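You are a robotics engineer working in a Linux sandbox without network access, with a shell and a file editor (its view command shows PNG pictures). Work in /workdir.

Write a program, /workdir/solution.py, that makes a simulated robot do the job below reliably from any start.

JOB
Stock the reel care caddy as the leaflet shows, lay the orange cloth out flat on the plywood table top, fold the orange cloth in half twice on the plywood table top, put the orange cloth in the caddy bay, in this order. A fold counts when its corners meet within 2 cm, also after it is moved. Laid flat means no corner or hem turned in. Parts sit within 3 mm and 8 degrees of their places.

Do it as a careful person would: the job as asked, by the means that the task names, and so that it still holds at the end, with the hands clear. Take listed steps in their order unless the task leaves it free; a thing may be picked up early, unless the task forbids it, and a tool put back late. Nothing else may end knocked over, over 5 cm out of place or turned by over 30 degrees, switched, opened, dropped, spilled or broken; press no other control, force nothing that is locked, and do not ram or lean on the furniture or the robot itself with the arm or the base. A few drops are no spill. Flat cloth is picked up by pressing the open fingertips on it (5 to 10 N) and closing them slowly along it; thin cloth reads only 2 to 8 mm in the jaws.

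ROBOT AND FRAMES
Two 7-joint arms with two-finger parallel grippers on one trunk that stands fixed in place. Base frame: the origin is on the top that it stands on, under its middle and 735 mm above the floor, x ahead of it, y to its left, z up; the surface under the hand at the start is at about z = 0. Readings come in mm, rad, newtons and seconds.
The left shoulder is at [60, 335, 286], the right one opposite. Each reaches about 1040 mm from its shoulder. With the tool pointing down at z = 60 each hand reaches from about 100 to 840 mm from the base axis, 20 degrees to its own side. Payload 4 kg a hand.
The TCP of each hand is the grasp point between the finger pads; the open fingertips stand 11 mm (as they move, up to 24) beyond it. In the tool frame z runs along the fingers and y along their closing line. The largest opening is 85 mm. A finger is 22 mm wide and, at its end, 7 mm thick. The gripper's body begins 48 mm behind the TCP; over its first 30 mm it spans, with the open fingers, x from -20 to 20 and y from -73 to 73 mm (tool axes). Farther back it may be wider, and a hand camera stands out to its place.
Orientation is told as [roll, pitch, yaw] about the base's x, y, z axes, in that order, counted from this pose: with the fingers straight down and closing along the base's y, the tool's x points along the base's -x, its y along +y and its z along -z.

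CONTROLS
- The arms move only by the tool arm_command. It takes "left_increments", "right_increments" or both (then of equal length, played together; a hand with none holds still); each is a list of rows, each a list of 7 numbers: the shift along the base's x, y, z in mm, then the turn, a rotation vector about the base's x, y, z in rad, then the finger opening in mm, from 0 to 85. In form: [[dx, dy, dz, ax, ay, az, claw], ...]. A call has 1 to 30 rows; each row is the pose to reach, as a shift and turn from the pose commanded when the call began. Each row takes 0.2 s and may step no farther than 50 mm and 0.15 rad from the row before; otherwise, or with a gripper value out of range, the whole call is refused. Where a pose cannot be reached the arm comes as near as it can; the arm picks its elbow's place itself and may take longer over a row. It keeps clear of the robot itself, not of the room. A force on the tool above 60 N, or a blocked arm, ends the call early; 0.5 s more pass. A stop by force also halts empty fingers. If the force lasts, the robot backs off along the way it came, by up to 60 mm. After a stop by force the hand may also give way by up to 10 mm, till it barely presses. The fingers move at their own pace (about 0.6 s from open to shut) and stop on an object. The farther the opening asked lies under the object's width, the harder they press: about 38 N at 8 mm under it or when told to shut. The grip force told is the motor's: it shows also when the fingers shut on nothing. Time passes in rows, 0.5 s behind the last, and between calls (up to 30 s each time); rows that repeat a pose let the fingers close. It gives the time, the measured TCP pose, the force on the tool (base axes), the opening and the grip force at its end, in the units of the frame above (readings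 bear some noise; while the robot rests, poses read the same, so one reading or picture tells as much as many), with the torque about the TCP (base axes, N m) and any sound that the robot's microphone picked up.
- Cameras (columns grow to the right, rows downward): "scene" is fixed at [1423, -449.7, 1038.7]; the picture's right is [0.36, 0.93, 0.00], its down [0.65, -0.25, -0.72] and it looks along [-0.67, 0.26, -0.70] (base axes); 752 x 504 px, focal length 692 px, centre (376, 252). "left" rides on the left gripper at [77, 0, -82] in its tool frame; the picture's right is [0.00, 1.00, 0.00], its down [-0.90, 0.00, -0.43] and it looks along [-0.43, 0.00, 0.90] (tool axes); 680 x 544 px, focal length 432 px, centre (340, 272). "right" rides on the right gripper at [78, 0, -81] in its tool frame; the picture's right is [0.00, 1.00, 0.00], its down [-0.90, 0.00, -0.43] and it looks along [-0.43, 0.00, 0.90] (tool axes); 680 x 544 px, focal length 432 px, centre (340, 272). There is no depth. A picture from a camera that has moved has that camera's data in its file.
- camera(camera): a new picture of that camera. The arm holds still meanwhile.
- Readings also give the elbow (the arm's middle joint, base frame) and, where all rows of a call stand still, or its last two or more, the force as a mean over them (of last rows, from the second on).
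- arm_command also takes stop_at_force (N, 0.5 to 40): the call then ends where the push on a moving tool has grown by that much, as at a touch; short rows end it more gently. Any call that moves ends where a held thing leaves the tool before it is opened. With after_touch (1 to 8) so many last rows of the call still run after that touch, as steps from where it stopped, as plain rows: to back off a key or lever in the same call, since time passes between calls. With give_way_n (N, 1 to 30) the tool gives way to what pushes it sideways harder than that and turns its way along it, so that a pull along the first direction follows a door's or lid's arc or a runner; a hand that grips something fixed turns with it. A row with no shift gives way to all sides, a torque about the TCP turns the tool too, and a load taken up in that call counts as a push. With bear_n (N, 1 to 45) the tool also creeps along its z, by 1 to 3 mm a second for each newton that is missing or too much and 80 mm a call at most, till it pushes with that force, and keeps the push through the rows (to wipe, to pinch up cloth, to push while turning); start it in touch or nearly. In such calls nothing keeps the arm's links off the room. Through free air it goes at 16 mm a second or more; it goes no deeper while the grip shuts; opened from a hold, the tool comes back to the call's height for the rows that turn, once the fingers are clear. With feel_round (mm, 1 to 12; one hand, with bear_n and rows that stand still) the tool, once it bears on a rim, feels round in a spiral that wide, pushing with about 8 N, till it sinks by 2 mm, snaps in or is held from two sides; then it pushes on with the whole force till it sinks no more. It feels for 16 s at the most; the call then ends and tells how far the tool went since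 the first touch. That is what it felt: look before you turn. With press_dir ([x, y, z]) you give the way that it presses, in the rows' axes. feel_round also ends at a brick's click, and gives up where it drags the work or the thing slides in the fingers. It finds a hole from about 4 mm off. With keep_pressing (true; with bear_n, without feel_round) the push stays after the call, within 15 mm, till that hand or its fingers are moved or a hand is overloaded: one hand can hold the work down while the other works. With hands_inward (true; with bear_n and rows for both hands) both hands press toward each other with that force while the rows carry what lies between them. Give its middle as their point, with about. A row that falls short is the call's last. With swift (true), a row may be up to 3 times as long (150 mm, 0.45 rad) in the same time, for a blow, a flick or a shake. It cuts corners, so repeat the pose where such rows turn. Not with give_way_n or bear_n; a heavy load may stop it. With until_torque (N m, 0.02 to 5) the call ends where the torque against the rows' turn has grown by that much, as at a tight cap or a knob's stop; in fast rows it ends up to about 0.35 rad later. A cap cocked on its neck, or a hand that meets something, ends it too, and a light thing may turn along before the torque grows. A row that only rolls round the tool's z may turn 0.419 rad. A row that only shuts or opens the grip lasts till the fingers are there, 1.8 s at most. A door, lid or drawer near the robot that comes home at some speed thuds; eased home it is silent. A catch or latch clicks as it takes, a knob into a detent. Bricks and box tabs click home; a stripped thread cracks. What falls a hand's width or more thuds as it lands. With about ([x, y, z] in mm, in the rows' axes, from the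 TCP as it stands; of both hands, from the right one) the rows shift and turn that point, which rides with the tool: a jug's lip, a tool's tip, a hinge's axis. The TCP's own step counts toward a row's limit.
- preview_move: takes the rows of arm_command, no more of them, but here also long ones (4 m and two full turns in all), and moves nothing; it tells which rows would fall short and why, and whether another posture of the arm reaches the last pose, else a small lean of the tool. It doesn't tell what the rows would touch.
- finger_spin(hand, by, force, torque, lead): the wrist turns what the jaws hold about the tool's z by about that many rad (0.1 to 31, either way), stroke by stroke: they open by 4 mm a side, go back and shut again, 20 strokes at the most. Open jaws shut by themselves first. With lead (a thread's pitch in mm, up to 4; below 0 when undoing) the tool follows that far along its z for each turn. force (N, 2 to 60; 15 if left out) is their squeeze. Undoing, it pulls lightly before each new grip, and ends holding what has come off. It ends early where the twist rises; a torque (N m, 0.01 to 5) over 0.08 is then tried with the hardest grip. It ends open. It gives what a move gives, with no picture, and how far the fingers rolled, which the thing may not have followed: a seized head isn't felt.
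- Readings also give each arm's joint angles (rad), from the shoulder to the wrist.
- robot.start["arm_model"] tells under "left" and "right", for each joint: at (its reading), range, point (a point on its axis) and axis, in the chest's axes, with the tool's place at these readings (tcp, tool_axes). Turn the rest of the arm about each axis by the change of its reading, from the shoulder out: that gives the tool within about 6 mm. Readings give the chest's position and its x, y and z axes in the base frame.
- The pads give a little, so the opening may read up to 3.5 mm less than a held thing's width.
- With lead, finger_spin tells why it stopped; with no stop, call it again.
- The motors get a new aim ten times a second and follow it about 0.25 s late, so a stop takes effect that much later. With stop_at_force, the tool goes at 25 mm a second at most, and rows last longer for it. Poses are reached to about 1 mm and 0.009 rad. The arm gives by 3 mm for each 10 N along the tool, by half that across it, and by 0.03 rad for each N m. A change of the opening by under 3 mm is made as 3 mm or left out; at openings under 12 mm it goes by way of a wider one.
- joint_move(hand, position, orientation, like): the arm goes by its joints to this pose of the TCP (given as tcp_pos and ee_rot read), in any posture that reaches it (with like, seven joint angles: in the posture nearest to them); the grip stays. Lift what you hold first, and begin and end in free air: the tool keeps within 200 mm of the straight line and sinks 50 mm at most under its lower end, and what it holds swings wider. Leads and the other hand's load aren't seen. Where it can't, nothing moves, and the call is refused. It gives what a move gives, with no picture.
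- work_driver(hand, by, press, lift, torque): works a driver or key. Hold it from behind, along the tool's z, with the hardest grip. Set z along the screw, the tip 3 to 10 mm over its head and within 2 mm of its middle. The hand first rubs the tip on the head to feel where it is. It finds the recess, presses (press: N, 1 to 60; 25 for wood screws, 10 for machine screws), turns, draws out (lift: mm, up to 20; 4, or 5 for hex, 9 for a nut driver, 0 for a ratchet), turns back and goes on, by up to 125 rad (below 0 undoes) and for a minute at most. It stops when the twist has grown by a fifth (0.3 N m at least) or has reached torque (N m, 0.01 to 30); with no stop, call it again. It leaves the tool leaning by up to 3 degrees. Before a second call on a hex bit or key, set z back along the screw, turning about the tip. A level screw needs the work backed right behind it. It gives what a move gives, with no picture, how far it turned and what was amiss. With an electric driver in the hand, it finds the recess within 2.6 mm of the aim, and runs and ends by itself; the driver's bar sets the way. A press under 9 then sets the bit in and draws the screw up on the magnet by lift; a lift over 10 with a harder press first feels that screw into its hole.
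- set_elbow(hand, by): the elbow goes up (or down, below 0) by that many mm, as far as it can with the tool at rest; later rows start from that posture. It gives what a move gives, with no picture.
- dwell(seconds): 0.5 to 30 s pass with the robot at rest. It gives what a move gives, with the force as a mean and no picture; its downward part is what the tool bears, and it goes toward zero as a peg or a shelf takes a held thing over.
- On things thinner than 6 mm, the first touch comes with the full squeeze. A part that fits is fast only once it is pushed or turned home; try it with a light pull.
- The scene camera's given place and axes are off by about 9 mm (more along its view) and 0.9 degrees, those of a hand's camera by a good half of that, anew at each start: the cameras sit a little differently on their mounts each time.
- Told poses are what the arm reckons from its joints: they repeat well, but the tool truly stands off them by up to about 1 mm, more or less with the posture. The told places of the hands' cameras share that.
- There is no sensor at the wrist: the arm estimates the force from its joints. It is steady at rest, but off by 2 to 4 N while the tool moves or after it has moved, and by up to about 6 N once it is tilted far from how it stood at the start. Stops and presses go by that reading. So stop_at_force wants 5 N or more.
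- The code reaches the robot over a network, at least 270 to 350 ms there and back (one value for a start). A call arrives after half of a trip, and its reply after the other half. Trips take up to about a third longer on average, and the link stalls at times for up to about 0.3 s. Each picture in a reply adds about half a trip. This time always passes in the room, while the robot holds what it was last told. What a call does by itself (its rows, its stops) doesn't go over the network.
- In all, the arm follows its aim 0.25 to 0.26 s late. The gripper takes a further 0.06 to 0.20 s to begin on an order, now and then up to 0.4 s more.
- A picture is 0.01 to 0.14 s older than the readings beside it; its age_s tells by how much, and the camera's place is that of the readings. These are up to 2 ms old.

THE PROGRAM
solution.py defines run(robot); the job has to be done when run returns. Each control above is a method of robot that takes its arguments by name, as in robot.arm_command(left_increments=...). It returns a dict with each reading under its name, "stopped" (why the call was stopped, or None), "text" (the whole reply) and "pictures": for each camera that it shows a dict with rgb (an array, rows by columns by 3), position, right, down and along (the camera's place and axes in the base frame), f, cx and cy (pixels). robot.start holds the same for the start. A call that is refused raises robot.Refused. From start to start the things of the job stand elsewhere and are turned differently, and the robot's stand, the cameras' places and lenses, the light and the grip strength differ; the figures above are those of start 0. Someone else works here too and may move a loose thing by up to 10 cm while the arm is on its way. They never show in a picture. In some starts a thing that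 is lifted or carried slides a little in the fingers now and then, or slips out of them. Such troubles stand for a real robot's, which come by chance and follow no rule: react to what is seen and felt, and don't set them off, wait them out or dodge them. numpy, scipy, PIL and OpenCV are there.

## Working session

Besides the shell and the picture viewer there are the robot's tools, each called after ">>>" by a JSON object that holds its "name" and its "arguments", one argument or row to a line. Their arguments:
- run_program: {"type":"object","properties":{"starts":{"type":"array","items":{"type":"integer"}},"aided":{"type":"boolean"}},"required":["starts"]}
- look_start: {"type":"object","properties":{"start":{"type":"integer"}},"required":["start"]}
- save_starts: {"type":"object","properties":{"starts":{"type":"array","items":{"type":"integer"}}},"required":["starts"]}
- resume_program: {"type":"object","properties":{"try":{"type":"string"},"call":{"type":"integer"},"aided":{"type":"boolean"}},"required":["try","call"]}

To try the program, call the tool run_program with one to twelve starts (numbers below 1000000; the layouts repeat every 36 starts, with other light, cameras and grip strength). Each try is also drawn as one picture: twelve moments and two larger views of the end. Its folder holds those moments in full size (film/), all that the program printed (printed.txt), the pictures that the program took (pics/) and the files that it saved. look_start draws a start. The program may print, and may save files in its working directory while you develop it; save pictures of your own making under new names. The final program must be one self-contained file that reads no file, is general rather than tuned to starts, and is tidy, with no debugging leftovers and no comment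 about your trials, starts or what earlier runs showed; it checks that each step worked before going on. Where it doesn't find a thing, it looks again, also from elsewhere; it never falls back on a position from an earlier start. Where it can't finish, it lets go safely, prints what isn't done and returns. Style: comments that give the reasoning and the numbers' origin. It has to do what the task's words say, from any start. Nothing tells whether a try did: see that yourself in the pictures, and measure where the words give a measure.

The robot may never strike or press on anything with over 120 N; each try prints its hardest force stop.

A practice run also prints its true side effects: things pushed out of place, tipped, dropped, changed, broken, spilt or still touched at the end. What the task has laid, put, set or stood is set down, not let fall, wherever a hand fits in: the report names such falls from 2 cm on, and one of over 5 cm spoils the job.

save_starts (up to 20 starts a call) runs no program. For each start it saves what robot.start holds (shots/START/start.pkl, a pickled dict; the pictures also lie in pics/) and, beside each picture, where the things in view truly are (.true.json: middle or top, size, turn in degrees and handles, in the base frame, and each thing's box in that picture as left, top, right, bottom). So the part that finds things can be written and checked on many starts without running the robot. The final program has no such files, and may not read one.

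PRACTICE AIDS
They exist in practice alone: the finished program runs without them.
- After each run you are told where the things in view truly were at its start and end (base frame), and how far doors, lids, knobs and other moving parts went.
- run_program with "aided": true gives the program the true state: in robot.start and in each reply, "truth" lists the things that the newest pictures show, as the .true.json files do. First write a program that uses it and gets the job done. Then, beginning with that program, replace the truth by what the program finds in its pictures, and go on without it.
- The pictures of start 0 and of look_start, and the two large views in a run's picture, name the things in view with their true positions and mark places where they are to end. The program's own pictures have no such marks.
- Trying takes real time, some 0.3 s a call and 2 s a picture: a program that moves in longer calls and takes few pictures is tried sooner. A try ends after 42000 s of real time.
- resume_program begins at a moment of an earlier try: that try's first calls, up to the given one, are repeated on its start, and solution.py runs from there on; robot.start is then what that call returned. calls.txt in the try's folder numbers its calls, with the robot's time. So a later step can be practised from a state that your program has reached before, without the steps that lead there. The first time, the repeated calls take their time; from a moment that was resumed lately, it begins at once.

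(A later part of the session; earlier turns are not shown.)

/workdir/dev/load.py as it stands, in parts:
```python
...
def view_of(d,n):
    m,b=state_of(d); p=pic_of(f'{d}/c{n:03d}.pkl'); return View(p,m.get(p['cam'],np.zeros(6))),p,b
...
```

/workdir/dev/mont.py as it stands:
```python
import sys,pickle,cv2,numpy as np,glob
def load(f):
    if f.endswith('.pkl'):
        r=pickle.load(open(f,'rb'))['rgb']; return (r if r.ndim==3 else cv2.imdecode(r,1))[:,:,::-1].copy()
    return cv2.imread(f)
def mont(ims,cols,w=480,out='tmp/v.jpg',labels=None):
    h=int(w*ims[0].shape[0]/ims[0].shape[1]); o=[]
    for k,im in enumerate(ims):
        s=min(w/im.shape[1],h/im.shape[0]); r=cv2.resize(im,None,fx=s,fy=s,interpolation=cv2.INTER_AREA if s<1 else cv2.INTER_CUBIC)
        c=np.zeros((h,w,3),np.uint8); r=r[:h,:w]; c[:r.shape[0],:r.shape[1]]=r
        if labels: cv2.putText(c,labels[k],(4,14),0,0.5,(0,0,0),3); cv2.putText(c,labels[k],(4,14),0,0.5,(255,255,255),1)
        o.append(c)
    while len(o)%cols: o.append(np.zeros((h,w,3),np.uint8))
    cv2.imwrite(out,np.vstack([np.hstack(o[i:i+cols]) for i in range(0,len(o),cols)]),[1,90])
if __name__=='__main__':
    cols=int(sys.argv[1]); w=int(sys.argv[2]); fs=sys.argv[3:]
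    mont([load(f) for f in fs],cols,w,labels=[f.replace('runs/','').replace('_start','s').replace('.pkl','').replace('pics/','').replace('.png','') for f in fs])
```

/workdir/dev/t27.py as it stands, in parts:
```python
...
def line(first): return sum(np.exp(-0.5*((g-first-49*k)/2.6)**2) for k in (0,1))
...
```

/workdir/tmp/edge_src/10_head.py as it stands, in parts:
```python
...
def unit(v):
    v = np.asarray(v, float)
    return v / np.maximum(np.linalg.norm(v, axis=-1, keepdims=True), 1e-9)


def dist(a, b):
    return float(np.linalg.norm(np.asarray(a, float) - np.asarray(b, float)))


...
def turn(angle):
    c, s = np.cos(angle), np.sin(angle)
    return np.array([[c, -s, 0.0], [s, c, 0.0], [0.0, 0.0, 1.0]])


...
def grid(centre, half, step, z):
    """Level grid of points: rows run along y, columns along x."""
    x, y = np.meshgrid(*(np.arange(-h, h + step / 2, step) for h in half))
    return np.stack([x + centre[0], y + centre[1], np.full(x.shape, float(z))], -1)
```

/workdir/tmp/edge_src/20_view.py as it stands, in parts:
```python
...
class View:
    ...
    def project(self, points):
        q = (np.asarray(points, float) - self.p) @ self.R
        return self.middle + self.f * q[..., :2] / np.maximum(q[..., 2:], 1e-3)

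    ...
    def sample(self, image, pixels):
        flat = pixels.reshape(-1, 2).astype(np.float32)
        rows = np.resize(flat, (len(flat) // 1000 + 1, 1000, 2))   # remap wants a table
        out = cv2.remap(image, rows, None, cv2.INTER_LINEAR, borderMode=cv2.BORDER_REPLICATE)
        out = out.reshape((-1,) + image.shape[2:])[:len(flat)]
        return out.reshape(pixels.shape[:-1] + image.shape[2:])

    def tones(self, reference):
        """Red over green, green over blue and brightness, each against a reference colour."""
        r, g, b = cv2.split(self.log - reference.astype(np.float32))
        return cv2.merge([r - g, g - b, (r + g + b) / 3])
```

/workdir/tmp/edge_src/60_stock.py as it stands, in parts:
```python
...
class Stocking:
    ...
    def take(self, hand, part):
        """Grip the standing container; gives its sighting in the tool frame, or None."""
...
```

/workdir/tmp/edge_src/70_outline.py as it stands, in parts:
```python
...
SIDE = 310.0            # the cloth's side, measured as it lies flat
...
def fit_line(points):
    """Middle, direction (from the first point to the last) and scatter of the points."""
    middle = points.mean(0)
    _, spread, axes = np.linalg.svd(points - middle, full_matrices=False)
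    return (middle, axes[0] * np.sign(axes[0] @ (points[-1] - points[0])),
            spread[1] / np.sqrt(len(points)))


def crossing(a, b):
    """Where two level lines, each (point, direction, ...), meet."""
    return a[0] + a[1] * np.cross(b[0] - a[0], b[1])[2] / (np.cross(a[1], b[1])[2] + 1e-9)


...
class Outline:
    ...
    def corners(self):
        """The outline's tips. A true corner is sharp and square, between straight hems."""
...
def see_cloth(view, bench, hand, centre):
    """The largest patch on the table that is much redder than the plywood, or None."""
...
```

```bash
cd /workdir && cat dev/mkset.py dev/t27.py dev/load.py dev/mock.py dev/t23.py dev/seq.py dev/raw.py | cut -c1-250; ls -la tmp/*.pkl; which gcc cc g++; python3 -c "import numba" ; python3 -c "import sklearn"; nproc; free -g
```

```text
"""collect all whole-cloth looks of some runs into tmp/set.pkl: (dir, n, own corners)"""
exec(open('/workdir/dev/load.py').read())
out=[]; seen=set()
for d in sorted(sum((glob.glob('runs/'+a) for a in sys.argv[1:]),[])):
    for f in sorted(glob.glob(d+'/c*.pkl')):
        n=int(f[-7:-4]); p=pickle.load(open(f,'rb')); t=[x for x in p['truth'] or [] if x['name']=='orange cloth']
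        if p['cam']=='scene' or not t or p['position'][2]<450: continue
        o=np.array(t[0]['own_corners']); key=(d[-7:],*(o//4).ravel())
        if key in seen or o[:,2].max()>70 or o[:,2].min()<-5: continue
        v,p,b=view_of(d,n); ol=see_cloth(v,b,p['cam'],at(t[0]['centre'],0))
        if ol is None or not ol.whole: continue
        seen.add(key); out.append((d,n,o,t[0]['lies_open'],at(t[0]['centre'],0)))
pickle.dump(out,open('tmp/set.pkl','wb')); print(len(out))
import pickle,numpy as np,cv2
from scipy.ndimage import gaussian_filter
rows=pickle.load(open('/workdir/tmp/tips.pkl','rb')); g=np.arange(-15,85,1.0)
def line(first): return sum(np.exp(-0.5*((g-first-49*k)/2.6)**2) for k in (0,1))
good=[r for r in rows if r['op']>0.9 and r['dist']<4 and r['score']>0.8]
for r in good[:0]:
    T=r['tone'][...,2]; out=[]
    for A in (T,T.T):
        p=np.median(A[:,30:70],1); out.append((int(g[17:33][p[17:33].argmin()]),int(g[70:][p[70:].argmin()]),round(float(np.median(p[40:70])-p[17:33].min()),2)))
    print(out)
def ncc(r,size,ch,sig,rot=(-4,0,4)):
    best=-1; T=r['tone']; X=(T[...,2] if ch==0 else T[...,2]-ch*T[...,0]).astype(np.float32)
    for a in rot:
        Y=cv2.warpAffine(X,cv2.getRotationMatrix2D((15,15),a,1),(100,100),borderMode=cv2.BORDER_REPLICATE)[17:15+size,17:15+size]
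        Y=Y-gaussian_filter(Y,sig); Y=np.clip(Y,-0.1,0.1); Y/=np.linalg.norm(Y)
        for f1 in (3,5,7,10,12,14):
            for f2 in (3,5,7,10,12,14):
                P=-(line(f1)[:,None]+line(f2)[None])[17:15+size,17:15+size]; k=(f1,f2,size,sig)
                if k not in C: P=P-gaussian_filter(P,sig); C[k]=P/np.linalg.norm(P)
                best=max(best,(C[k]*Y).sum())
    return best
C={}
use=[r for r in rows if r['op']<0.9]; D=np.array([r['dist'] for r in use]); sc=np.array([r['score'] for r in use]); y=D<9; neg=D>20
def auc(s,m): a,b=s[y&m],s[neg&m]; return (a[:,None]>b).mean()
print('geom',auc(sc,sc>0.5),auc(sc,sc>0))
for size in (45,65,82):
    for ch in (0,2):
        for sig in (5,9):
            s=np.array([ncc(r,size,ch,sig) for r in use]); print(size,ch,sig,'%.3f %.3f  prod %.3f %.3f'%(auc(s,sc>0.5),auc(s,sc>0),auc(s*sc,sc>0.5),auc(s*sc**.5,sc>0)),np.percentile(s[y&(sc>.5)],[10,25,50,75]).round(2),np.percentile(s[neg&(sc>.5)],[
import glob,pickle,time,os,sys
for f in sorted(glob.glob('/workdir/src/[1-8]*.py')): exec(compile(open(f).read(),f,'exec'))
np.set_printoptions(precision=2,suppress=True,linewidth=190)
def pic_of(path):
    p=pickle.load(open(path,'rb'))
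    if p['rgb'].ndim<3: p['rgb']=cv2.imdecode(p['rgb'],1)
    return p
def state_of(d):
    s=pickle.load(open(d+'/state.pkl','rb')); b=Bench(); vars(b).update(s['bench']); return s['mount'],b
def view_of(d,n):
    m,b=state_of(d); p=pic_of(f'{d}/c{n:03d}.pkl'); return View(p,m.get(p['cam'],np.zeros(6))),p,b
sys.path.insert(0,'/workdir/dev')
from mont import mont
exec(open('/workdir/dev/load.py').read())
class Mock:
    class Refused(Exception): pass
    def __init__(s):
        s.st = {}; s.clock = 0; s.n = 0; s.p = {h: parking(h)[:3].copy() for h in HANDS}; s.R = {h: axes_of(parking(h)) for h in HANDS}; s.w = dict.fromkeys(HANDS, 85.0); s.start = s.rep(); s.worst = []
    def rep(s):
        r = dict(stopped=None, clock=s.clock)
        for h in HANDS:
            r[h + '_tcp_pos'] = s.p[h].copy(); r[h + '_ee_rot'] = Rot.from_matrix(s.R[h] @ DOWN_AXES).as_euler('xyz'); r[h + '_gripper_width'] = max(s.w[h], 3); r[h + '_force'] = np.array([0, -3 * (1 if h == 'left' else -1), 0.]); r[h + '_grip_force'
        return r
    def arm_command(s, **k):
        s.n += 1; n = 0
        for h in HANDS:
            rows = k.get(h + '_increments')
            if rows:
                rows = np.array(rows); n = len(rows); assert n <= 30
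                prev = np.zeros(7)
                for r in rows:
                    assert dist(r[:3], prev[:3]) <= 50, (r, prev); assert (Rot.from_rotvec(r[3:6]) * Rot.from_rotvec(prev[3:6]).inv()).magnitude() <= 0.15, (r, prev); assert 0 <= r[6] <= 85; prev = r
                if 'stop_at_force' in k and len(k) > 2: rows = rows[:max(1, n // 3)]
                s.p[h] = s.p[h] + rows[-1][:3]; s.R[h] = Rot.from_rotvec(rows[-1][3:6]).as_matrix() @ s.R[h]; s.w[h] = rows[-1][6]
        s.clock += 0.2 * n + 0.9; return s.rep()
    def dwell(s, seconds): s.clock += seconds + 0.4; return s.rep()
def polygon(q):
    cells = grid(np.mean(q, 0), (400, 400), 1.0, 2.0); m = np.zeros(cells.shape[:2], np.uint8); cv2.fillPoly(m, [np.round(np.array(q)[:, :2] - cells[0, 0, :2]).astype(np.int32)], 1); return Outline(cells, m > 0, True)
exec(open('/workdir/dev/mock.py').read())
for s in map(int, sys.argv[1:]):
    d = f'runs/010_start{s}'; m, b = state_of(d); robot = Mock(); rig = Rig(robot); t = time.time(); F = Folding(rig, b); print('== start', s)
    for f in sorted(glob.glob(d + '/c*.pkl')):
        v, p, _ = view_of(d, int(f[-7:-4])); tr = [x for x in p['truth'] or [] if x['name'] == 'orange cloth']
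        if p['cam'] != 'scene' and tr:
            ol = see_cloth(v, b, p['cam'], np.array(tr[0]['own_corners']).mean(0))
            if ol is not None and ol.whole: break
    def lap(tag):
        global t; print('   >>', tag, 'clock %.0f calls %d cpu %.1f' % (robot.clock, robot.n, time.time() - t)); t = time.time()
    lap('setup'); F.spread(ol, -1); lap('spread')
    q = laid_quad(F.lane, SPREAD); cut = np.array([q[0] + unit(q[3] - q[0]) * 30, q[0] + unit(q[1] - q[0]) * 30, *q[1:]]); shapes = [polygon(cut)] * 5 + [polygon(q)] * 9
    def fake(spot, height):
        hand = nearer_hand(spot)
        for height in range(height, 601, 40):
            pose = overlook(hand, spot, height)
            if pose is not None and b.clearance(hand, pose) > 15 and F.alone(hand, pose): print('   look h', height); return shapes.pop(0)
        print('   NO LOOK')
    F.look_at = fake; flat = F.tidy(F.look()); lap('tidy %s' % bool(flat)); print(flat.excess(SIDE, SIDE))
    F.fold(flat, FIRST_FOLD); lap('fold1'); F.fold(polygon(laid_quad(F.lane, FIRST_FOLD)), SECOND_FOLD); lap('fold2')
    q = polygon(laid_quad(F.lane, SECOND_FOLD)); lane = F.lane; print(F.stow(q, list(bay_lanes(b)))); lap('stow'); print(from_base(b.frame(), laid_quad(F.lane, CARRY)).round())
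    F.lane = lane; print(F.stow(q, [l for _, l in F.lanes[SECOND_FOLD].all[:12]])); lap('proxy')
    F.drag(polygon(to_base(b.frame(), [(-76, -100, 0), (76, -100, 0), (76, 50, 0), (-76, 50, 0)]))); lap('from bay')
"""seq.py cols size runs...: rectified views at each look, with true corners and the pinches that followed"""
exec(open('/workdir/dev/load.py').read())
import json,re
cols,size=int(sys.argv[1]),int(sys.argv[2]); ims=[]
for r in sys.argv[3:]:
    r,_,rng=r.partition(':'); d='runs/'+r; items=[]
    for l in open(d+'/log.txt'):
        if l.startswith('EV '):
            e=json.loads(l[3:])
            if e['kind']=='look': items.append([e,[],''])
        elif l.startswith('NOTE spread'):
            pts=[(float(a),float(b),float(c)) for a,b,c in re.findall(r'\(array\(\[ *(-?[\d.]+), *(-?[\d.]+)\]\), (-?\d+)\)',l)]
            items[-1][1]=pts; items[-1][2]=l.split('over')[-1].strip()
        elif l.startswith('NOTE sweep'):
            a=[float(x) for x in re.findall(r'-?[\d.]+',l)]; items[-1][1].append((a[0],a[1],None))
    if rng: a,b=map(int,rng.split('-')); items=items[a:b]
    for e,pts,txt in items:
        v,p,b=view_of(d,e['n']); o=np.array(e['own']); c=np.mean(e['quad'],0); H=230
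        cells=grid(c,(H,H),2*H/size,2)[:size,:size]; im=np.ascontiguousarray(v.sample(v.rgb,v.project(cells)))
        px=lambda q:tuple(((np.array(q[:2])-cells[0,0,:2])*size/(2*H)).astype(int).tolist())
        for k,q in enumerate(o): cv2.circle(im,px(q),4,(0,0,255),-1)
        if len(pts)==2 and pts[0][2] is not None:
            hd=heading(np.subtract(pts[1][:2],pts[0][:2]))
            for q in pts:
                w=toward(hd+np.radians(q[2]))[:2]*20; cv2.line(im,px(q[:2]-w),px(q[:2]+w),(0,255,0),2)
        else:
            for q in pts: cv2.circle(im,px(q),7,(255,0,255),1)
        im=np.ascontiguousarray(im[::-1])
        for k,q in enumerate(o): x,y=px(q); cv2.putText(im,str(k),(x+5,size-y),0,0.45,(0,0,255),1)
        cv2.putText(im,'%s #%d %.2f %s'%(r[9:],e['n'],e['open'],txt),(3,14),0,0.45,(0,0,0),1); ims.append(im)
while len(ims)%cols: ims.append(ims[0]*0)
cv2.imwrite('tmp/v.jpg',np.vstack([np.hstack(ims[k:k+cols]) for k in range(0,len(ims),cols)])[...,::-1],[1,88])
"""raw.py run cols width n...: raw pictures side by side"""
exec(open('/workdir/dev/load.py').read())
d='runs/'+sys.argv[1]; cols,w=int(sys.argv[2]),int(sys.argv[3]); ims=[]
for n in sys.argv[4:]:
    p=pic_of(f'{d}/c{int(n):03d}.pkl'); im=p['rgb']
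    if p['cam']=='scene':
        t=[x for x in p['truth'] if x['name']=='orange cloth'][0]; q=np.array(t['centre'])+[0,0,30]-p['position']; u,v=[int(c+p['f']*(q@p[k])/(q@p['along'])) for c,k in((p['cx'],'right'),(p['cy'],'down'))]
        im=cv2.getRectSubPix(np.ascontiguousarray(im),(225,180),(u,v))
    im=cv2.resize(im,(w,int(w*.8))); cv2.putText(im,n,(3,14),0,0.5,(0,0,0),1); ims.append(im)
while len(ims)%cols: ims.append(ims[0]*0)
cv2.imwrite('tmp/v.jpg',np.vstack([np.hstack(ims[k:k+cols]) for k in range(0,len(ims),cols)])[...,::-1],[1,88])
-rw-r--r-- 1 agent agent      1206 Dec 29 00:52 tmp/cal007.pkl
-rw-r--r-- 1 agent agent     30541 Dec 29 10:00 tmp/set.pkl
-rw-r--r-- 1 agent agent 296693020 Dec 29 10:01 tmp/tips.pkl
2
               total        used        free      shared  buff/cache   available
Mem:               3           0           3           0           0           3
Swap:              0           0           0which: no gcc in (/usr/local/sbin:/usr/local/bin:/usr/sbin:/usr/bin:/sbin:/bin)
which: no cc in (/usr/local/sbin:/usr/local/bin:/usr/sbin:/usr/bin:/sbin:/bin)
which: no g++ in (/usr/local/sbin:/usr/local/bin:/usr/sbin:/usr/bin:/sbin:/bin)
Traceback (most recent call last):
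  File "<string>", line 1, in <module>
    import numba
ModuleNotFoundError: No module named 'numba'
Traceback (most recent call last):
  File "<string>", line 1, in <module>
    import sklearn
ModuleNotFoundError: No module named 'sklearn'
```

```bash
cd /workdir && cat dev/t26.py | cut -c1-330; python3 dev/seq.py 6 260 029_start0 029_start3 029_start15:0-10 029_start2:0-12
```

```text
exec(open('/workdir/dev/load.py').read())
S=pickle.load(open('tmp/set.pkl','rb')); rows=[]
for d,n,o,op,c in S:
    v,p,b=view_of(d,n); ol=see_cloth(v,b,p['cam'],c); T=v.tones(b.white[p['cam']]); B=ol.border
    for cr in ol.corners():
        i=np.linalg.norm(B-cr.point,axis=1).argmin(); r=dict(d=d,n=n,op=op,score=cr.score,p=cr.point,inw=cr.inward)
        k=np.linalg.norm(o[:,:2]-cr.point[:2],axis=1).argmin(); r['dist']=dist(o[k,:2],cr.point[:2]); r['z']=o[k,2]
        r['arms']=[B.take(i+s*np.arange(0,130),0,mode='wrap') for s in (-1,1)]
        dep=np.arange(0,30,1.0); r['prof']=[]
        for s,arm in zip((-1,1),r['arms']):
            tang=unit(B.take(i+s*np.arange(130)+6,0,mode='wrap')-B.take(i+s*np.arange(130)-6,0,mode='wrap')); nrm=np.cross(UP,tang)
            r['prof'].append(v.sample(T,v.project(arm[:,None]+nrm[:,None]*np.arange(-10,30,1.0)[:,None])))
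        x=cr.inward; y=np.cross(UP,x); g=np.arange(-15,85,1.0); e1,e2=unit(x-y),unit(x+y)
        P=v.project(cr.point+g[:,None,None]*e1+g[None,:,None]*e2); r['patch']=v.sample(v.rgb,P); r['tone']=v.sample(T,P)
        rows.append(r)
pickle.dump(rows,open('tmp/tips.pkl','wb'))
sc=np.array([r['score'] for r in rows]); D=np.array([r['dist'] for r in rows]); op=np.array([r['op'] for r in rows])
for a,b in ((0,.05),(.05,.1),(.1,.2),(.2,.35),(.35,.5),(.5,.7),(.7,1.01)):
    m=(sc>=a)&(sc<b)&(op<0.9); print(a,b,m.sum(),'true',(D[m]<9).sum(),'near',((D[m]>=9)&(D[m]<25)).sum(),'false',(D[m]>=25).sum())
sel=[r for r in rows if r['score']>0.3 and r['dist']>=15 and r['op']<0.9][:45]+[r for r in rows if r['score']<0.3 and r['dist']<8 and r['op']<0.9][:45]
ims=[]
for r in sel:
    im=cv2.resize(r['patch'],(120,120)); cv2.putText(im,'%.2f %d z%d'%(r['score'],r['dist'],r['z']),(2,115),0,0.4,(0,0,0),1); ims.append(im)
while len(ims)%15: ims.append(ims[0]*0)
cv2.imwrite('tmp/v.jpg',np.vstack([np.hstack(ims[k:k+15]) for k in range(0,len(ims),15)])[...,::-1],[1,90])
```

View /workdir/tmp/v.jpg

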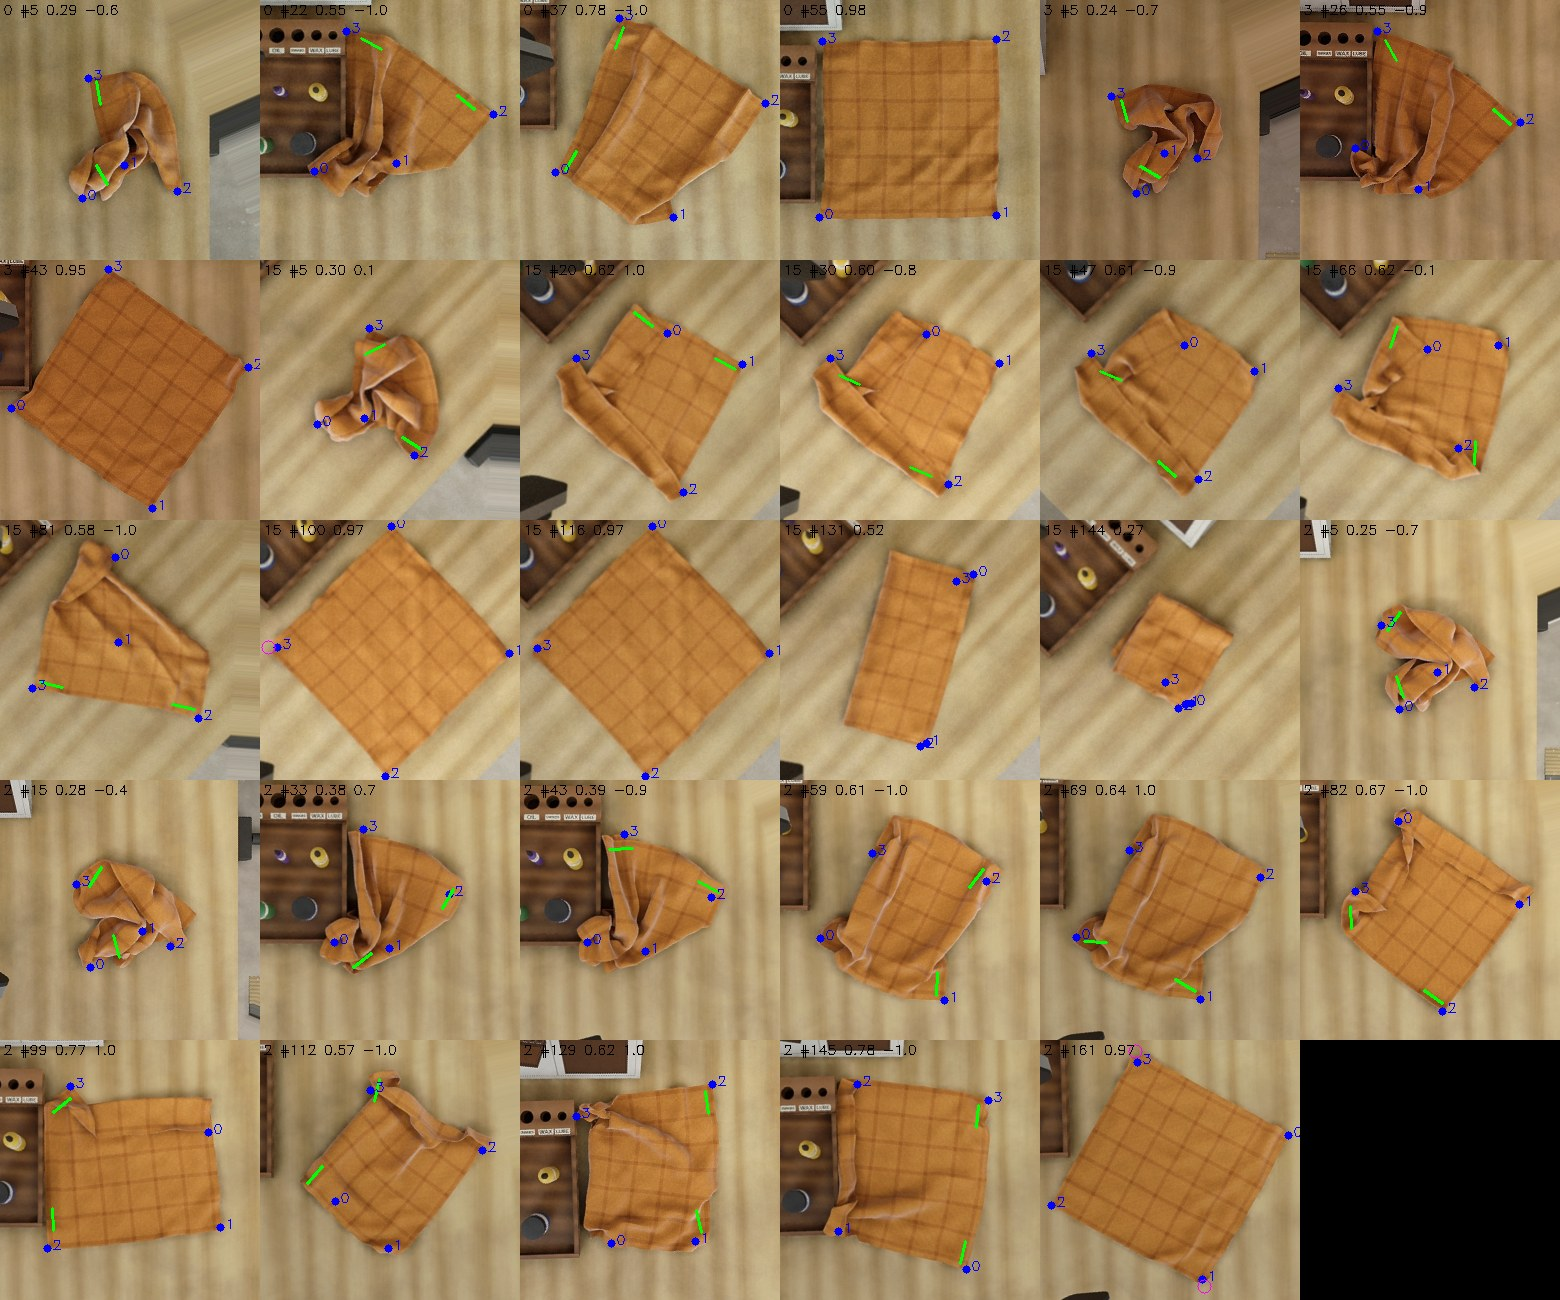

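```bash
cd /workdir && rm -f tmp/tips.pkl && cat > dev/t35.py <<'E'
exec(open('/workdir/dev/load.py').read())
S=pickle.load(open('tmp/set.pkl','rb')); out=[]
g=np.arange(2,45.0)
def high(x): return x-cv2.GaussianBlur(x,(0,0),5)
lines=[np.exp(-0.5*((g-f)/2.6)**2) for f in (3,5,7,10,12,14)]
PAT=unit([high(-(a[:,None]+b)).ravel() for a in lines for b in lines])
def weave(v,X,cr):
    best=-1
    for r in (-.07,0,.07):
        e1,e2=(turn(r+s*np.pi/4)@cr.inward for s in (-1,1))
        Y=unit(np.clip(high(v.sample(X,v.project(cr.point+g[:,None,None]*e1+g[:,None]*e2))),-.1,.1).ravel()); best=max(best,(PAT@Y).max())
    return best
for d,n,o,op,c in S:
    v,p,b=view_of(d,n); ol=see_cloth(v,b,p['cam'],c); T=v.tones(b.white[p['cam']]); X=T[...,2]-2*T[...,0]; B=ol.border; tips=[]
    for cr in ol.corners():
        i=np.linalg.norm(B-cr.point,axis=1).argmin(); D=np.linalg.norm(o[:,:2]-cr.point[:2],axis=1); k=D.argmin()
        a,bb=(fit_line(B.take(i+s*np.arange(5,38),0,mode='wrap')) for s in (-1,1)); la,lb=(fit_line(B.take(i+s*np.arange(5,90),0,mode='wrap')) for s in (-1,1))
        tips.append(dict(p=cr.point,inw=cr.inward,geo=cr.score,ncc=weave(v,X,cr),k=k,dist=D[k],z=o[k,2],i=i,ang=np.arcsin(a[1]@bb[1]),sc=max(a[2],bb[2]),blunt=dist(crossing(a,bb),B[i]),long=sorted([la[2],lb[2]]),far=dist(cr.point,ol.centre)))
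    out.append(dict(d=d,n=n,op=op,tips=tips,B=B.astype(np.float32),o=o))
pickle.dump(out,open('tmp/pairs.pkl','wb')); print(len(out))
E
time python3 dev/t35.py; cat > dev/t36.py <<'E'
exec(open('/workdir/dev/load.py').read())
from scipy.special import expit
R=[r for r in pickle.load(open('tmp/pairs.pkl','rb')) if r['op']<0.9]
def logit(X,y,l2=0.05):
    X=np.column_stack([np.ones(len(X)),X]); f=lambda w:np.logaddexp(0,-(2*y-1)*(X@w)).sum()+l2*(w[1:]**2).sum(); r=minimize(f,np.zeros(X.shape[1])); return r.x,r.fun/len(y)
T=[t for r in R for t in r['tips']]; y=np.array([t['dist']<12 for t in T]); print(len(R),len(T),y.sum())
FE={'geo':lambda t:t['geo'],'sq':lambda t:t['geo']**.5,'ncc':lambda t:t['ncc'],'ang':lambda t:min(abs(t['ang']),.6),'sang':lambda t:np.clip(t['ang'],-.6,.6),'sc':lambda t:min(t['sc'],2),'blunt':lambda t:min(t['blunt'],15)/10,'l0':lambda t:min(t['long'][0],4)/3,'l1':lambda t:min(t['long'][1],6)/3,'far':lambda t:t['far']/200}
for fs in (['geo'],['sq'],['ncc'],['geo','ncc'],['sq','ncc'],['geo','ncc','sang'],['geo','ncc','blunt'],['geo','ncc','l0'],['geo','ncc','l1'],['geo','ncc','far'],['ang','sang','sc','blunt','ncc'],list(FE)):
    w,l=logit(np.array([[FE[f](t) for f in fs] for t in T]),y); print(fs,w,'%.3f'%l)
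w,_=logit(np.array([[t['geo'],t['ncc']] for t in T]),y)
for t in T: t['P']=expit(w@[1,t['geo'],t['ncc']])
rows=[]
for k,r in enumerate(R):
    for a,b in itertools.combinations(r['tips'],2):
        ap=dist(a['p'],b['p'])/SIDE; e=unit(b['p']-a['p'])
        if ap<0.3 or ap>1.1: continue
        off=[abs(np.arccos(np.clip(t['inw']@e*s,-1,1))-np.pi/4) for t,s in((a,1),(b,-1))]; same=np.cross(e,a['inw'])[2]*np.cross(e,b['inw'])[2]>0
        true=a['dist']<14 and b['dist']<14
        rows.append(dict(k=k,P=np.log(a['P']*b['P']),S=a['geo']+b['geo'],ap=min(ap,1),over=max(ap-1.03,0),off=sum(off),same=same,true=true,y=true and (a['k']-b['k'])%2==1,n=int(a['dist']<14)+int(b['dist']<14)))
y=np.array([q['y'] for q in rows]); K=np.array([q['k'] for q in rows]); N=np.array([q['n'] for q in rows]); have=np.unique(K[y]); print('pictures with a good pair',len(have),'of',len(R))
def top(s):
    pick=[np.flatnonzero(K==k)[s[K==k].argmax()] for k in np.unique(K)]; return int(y[pick].sum()),np.bincount(N[pick],minlength=3)
print('old',top(np.array([q['S']+q['ap']-8*q['over'] for q in rows])))
for fs in (['P'],['P','ap','over'],['P','ap','over','off'],['P','ap','over','same'],['P','ap','over','off','same']):
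    X=np.array([[q[f] for f in fs] for q in rows],float); w,l=logit(X,y); print(fs,w,'%.3f'%l,top(X@w[1:]))
E
python3 dev/t36.py
```

```text
150
124 924 250
['geo'] [-2.36  3.71] 0.474
['sq'] [-3.19  3.99] 0.490
['ncc'] [-3.34  6.33] 0.459
['geo', 'ncc'] [-3.25  1.84  4.3 ] 0.447
['sq', 'ncc'] [-3.65  1.56  4.89] 0.452
['geo', 'ncc', 'sang'] [-3.06  1.61  4.31  0.97] 0.438
['geo', 'ncc', 'blunt'] [-4.1   2.78  4.17  1.12] 0.437
['geo', 'ncc', 'l0'] [-3.85  2.04  4.73  0.64] 0.442
['geo', 'ncc', 'l1'] [-3.71  2.02  4.57  0.24] 0.446
['geo', 'ncc', 'far'] [-4.09  1.55  4.25  1.26] 0.443
['ang', 'sang', 'sc', 'blunt', 'ncc'] [-2.59 -1.21  0.83 -0.11  0.43  5.41] 0.443
['geo', 'sq', 'ncc', 'ang', 'sang', 'sc', 'blunt', 'l0', 'l1', 'far'] [-7.98  6.4  -1.18  4.47  2.96  0.63  0.79  0.51  0.47  0.08  1.56] 0.417
pictures with a good pair 79 of 124
old (52, array([24, 44, 56]))
['P'] [0.85 1.4 ] 0.160 (52, array([26, 44, 54]))
['P', 'ap', 'over'] [-1.06  1.28  2.13 -3.11] 0.156 (54, array([22, 45, 57]))
['P', 'ap', 'over', 'off'] [-0.92  1.19  2.09 -2.65 -0.47] 0.155 (55, array([22, 44, 58]))
['P', 'ap', 'over', 'same'] [-2.02  1.22  2.29 -3.02  0.85] 0.154 (52, array([26, 43, 55]))
['P', 'ap', 'over', 'off', 'same'] [-1.8   1.16  2.23 -2.7  -0.33  0.73] 0.154 (50, array([24, 46, 54]))
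real	0m22.574s
user	0m22.755s
sys	0m0.888s
```

```bash
cd /workdir && cat >> dev/t36.py <<'E'
ims=[]; s=np.array([1.28*q['P']+2.1*q['ap']-6*q['over'] for q in rows])
for k in have:
    j=np.flatnonzero(K==k)[s[K==k].argmax()]
    if y[j]: continue
    r=R[k]; v,p,b=view_of(r['d'],r['n']); c=r['B'].mean(0); H=210; size=300
    cells=grid(c,(H,H),2*H/size,2)[:size,:size]; im=np.ascontiguousarray(v.sample(v.rgb,v.project(cells)))
    px=lambda q:tuple(((np.array(q[:2])-cells[0,0,:2])*size/(2*H)).astype(int).tolist())
    for i,q in enumerate(r['o']): cv2.circle(im,px(q),3,(0,0,255),-1); cv2.putText(im,str(i),(px(q)[0]+4,px(q)[1]+12),0,0.4,(0,0,255),1)
    for t in r['tips']:
        if t['P']>0.15: cv2.putText(im,'%d/%d'%(t['geo']*100,t['ncc']*100),px(t['p']-t['inw']*16+[-20,0,0]),0,0.36,(0,0,0),1)
    cv2.line(im,px(rows[j]['a']),px(rows[j]['b']),(0,255,0),1); cv2.putText(im,r['d'][5:]+' %d'%r['n'],(3,12),0,0.4,(0,0,0),1); ims.append(im)
while len(ims)%5: ims.append(ims[0]*0)
cv2.imwrite('tmp/v.jpg',np.vstack([np.hstack(ims[k:k+5]) for k in range(0,len(ims),5)])[...,::-1],[1,88])
E
sed -i "s/rows.append(dict(k=k,/rows.append(dict(a=a['p'],b=b['p'],k=k,/" dev/t36.py && python3 dev/t36.py | tail -1
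```

```text
['P', 'ap', 'over', 'off', 'same'] [-1.8   1.16  2.23 -2.7  -0.33  0.73] 0.154 (50, array([24, 46, 54]))
```

View /workdir/tmp/v.jpg

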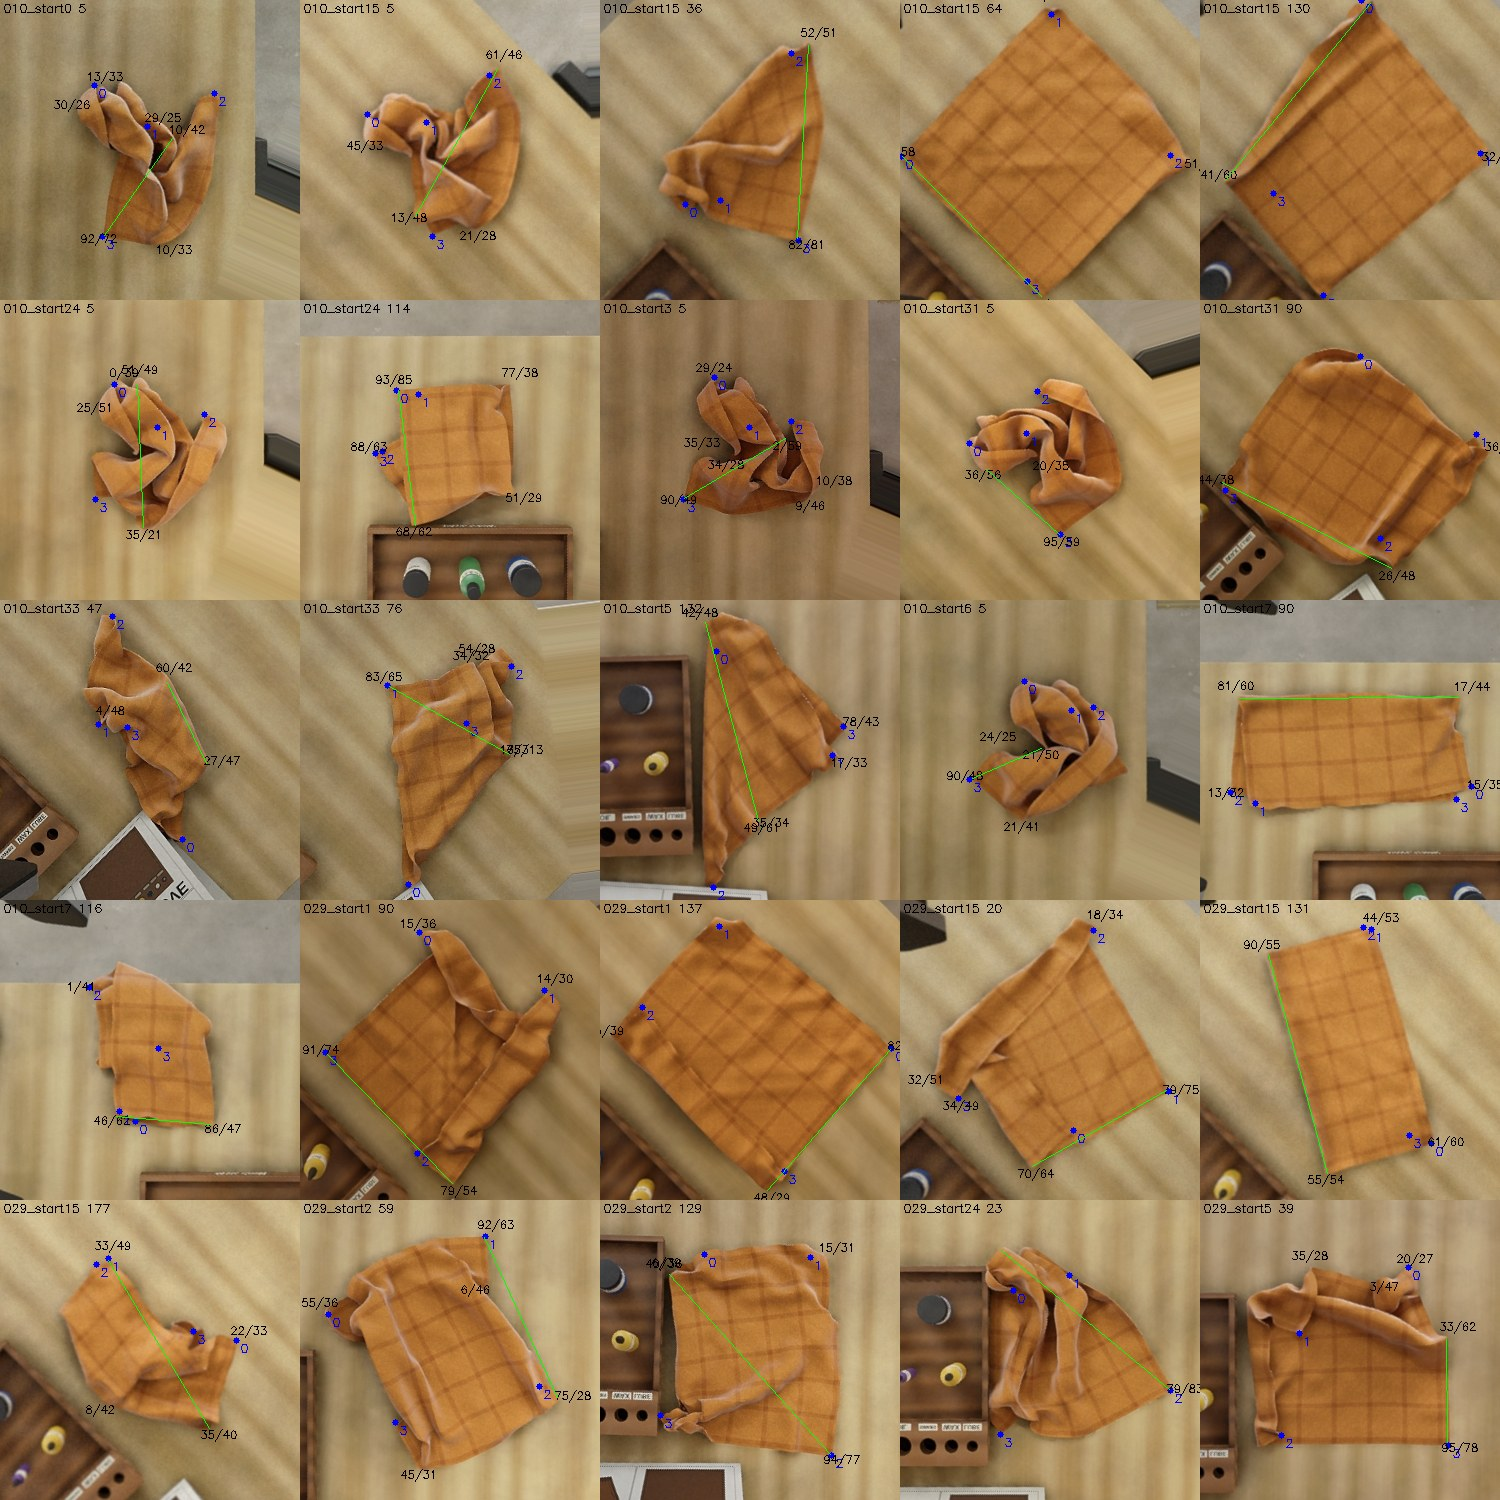

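```bash
cd /workdir && cat > dev/t37.py <<'E'
src=open('/workdir/dev/t36.py').read()
exec(src[:src.index("for fs in (['geo']")])
FE['wide']=lambda t:t['wide']; FE['wide2']=lambda t:t['wide2']; FE['hull']=lambda t:t['hull']
for r in R:
    B=r['B']; c=B.mean(0); rad=np.linalg.norm(B-c,axis=1)
    for t in r['tips']:
        for nm,L in(('wide',70),('wide2',140)):
            a,b=(unit(B[(t['i']+s*L)%len(B)]-t['p']) for s in(-1,1)); t[nm]=np.arctan2(np.cross(b,a)[2],a@b)%(2*np.pi)-np.pi/2
        t['hull']=rad[t['i']]/rad.max()
y=np.array([t['dist']<18 for t in T])
for fs in (['geo'],['geo','ncc'],['geo','wide'],['geo','hull'],['geo','ncc','wide'],['geo','ncc','wide2'],['geo','ncc','hull'],['geo','ncc','wide','hull'],['geo','ncc','sang','hull'],['ncc','wide','hull'],['geo','ncc','sang','wide','wide2','hull','blunt']):
    X=np.array([[FE[f](t) for f in fs] for t in T]); w,l=logit(X,y)
    for t,x in zip(T,X): t['P']=expit(w[0]+x@w[1:])
    res=np.zeros(4,int)
    for r in R:
        c=[(np.log(a['P']*b['P'])+1.6*min(ap,1)-6*max(ap-1.03,0),a,b) for a,b in itertools.combinations(r['tips'],2) for ap in [dist(a['p'],b['p'])/SIDE] if ap>0.4]
        _,a,b=max(c,key=lambda q:q[0]); n=int(a['dist']<18)+int(b['dist']<18); res[n+(n==2 and (a['k']-b['k'])%2)]+=1
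    print(fs,w,'%.3f'%l,res)
E
python3 dev/t37.py
```

```text
124 924 250
['geo'] [-2.04  3.39] 0.515 [21 50  3 50]
['geo', 'ncc'] [-2.9   1.58  4.18] 0.488 [21 45  3 55]
['geo', 'wide'] [-1.51  2.81 -1.03] 0.486 [21 45  4 54]
['geo', 'hull'] [-4.66  2.65  3.42] 0.498 [23 42  3 56]
['geo', 'ncc', 'wide'] [-2.39  0.78  4.5  -1.08] 0.457 [17 49  3 55]
['geo', 'ncc', 'wide2'] [-2.72  0.94  4.66 -1.3 ] 0.452 [16 49  3 56]
['geo', 'ncc', 'hull'] [-5.23  0.94  4.04  3.1 ] 0.474 [18 48  3 55]
['geo', 'ncc', 'wide', 'hull'] [-3.68  0.53  4.37 -0.99  1.65] 0.454 [16 49  3 56]
['geo', 'ncc', 'sang', 'hull'] [-4.95  0.72  4.05  0.96  3.  ] 0.464 [19 47  4 54]
['ncc', 'wide', 'hull'] [-3.85  4.89 -1.02  1.86] 0.454 [17 50  3 54]
['geo', 'ncc', 'sang', 'wide', 'wide2', 'hull', 'blunt'] [-4.62  1.74  4.46 -0.24 -0.57 -0.65  1.31  1.32] 0.436 [17 42  7 58]
```

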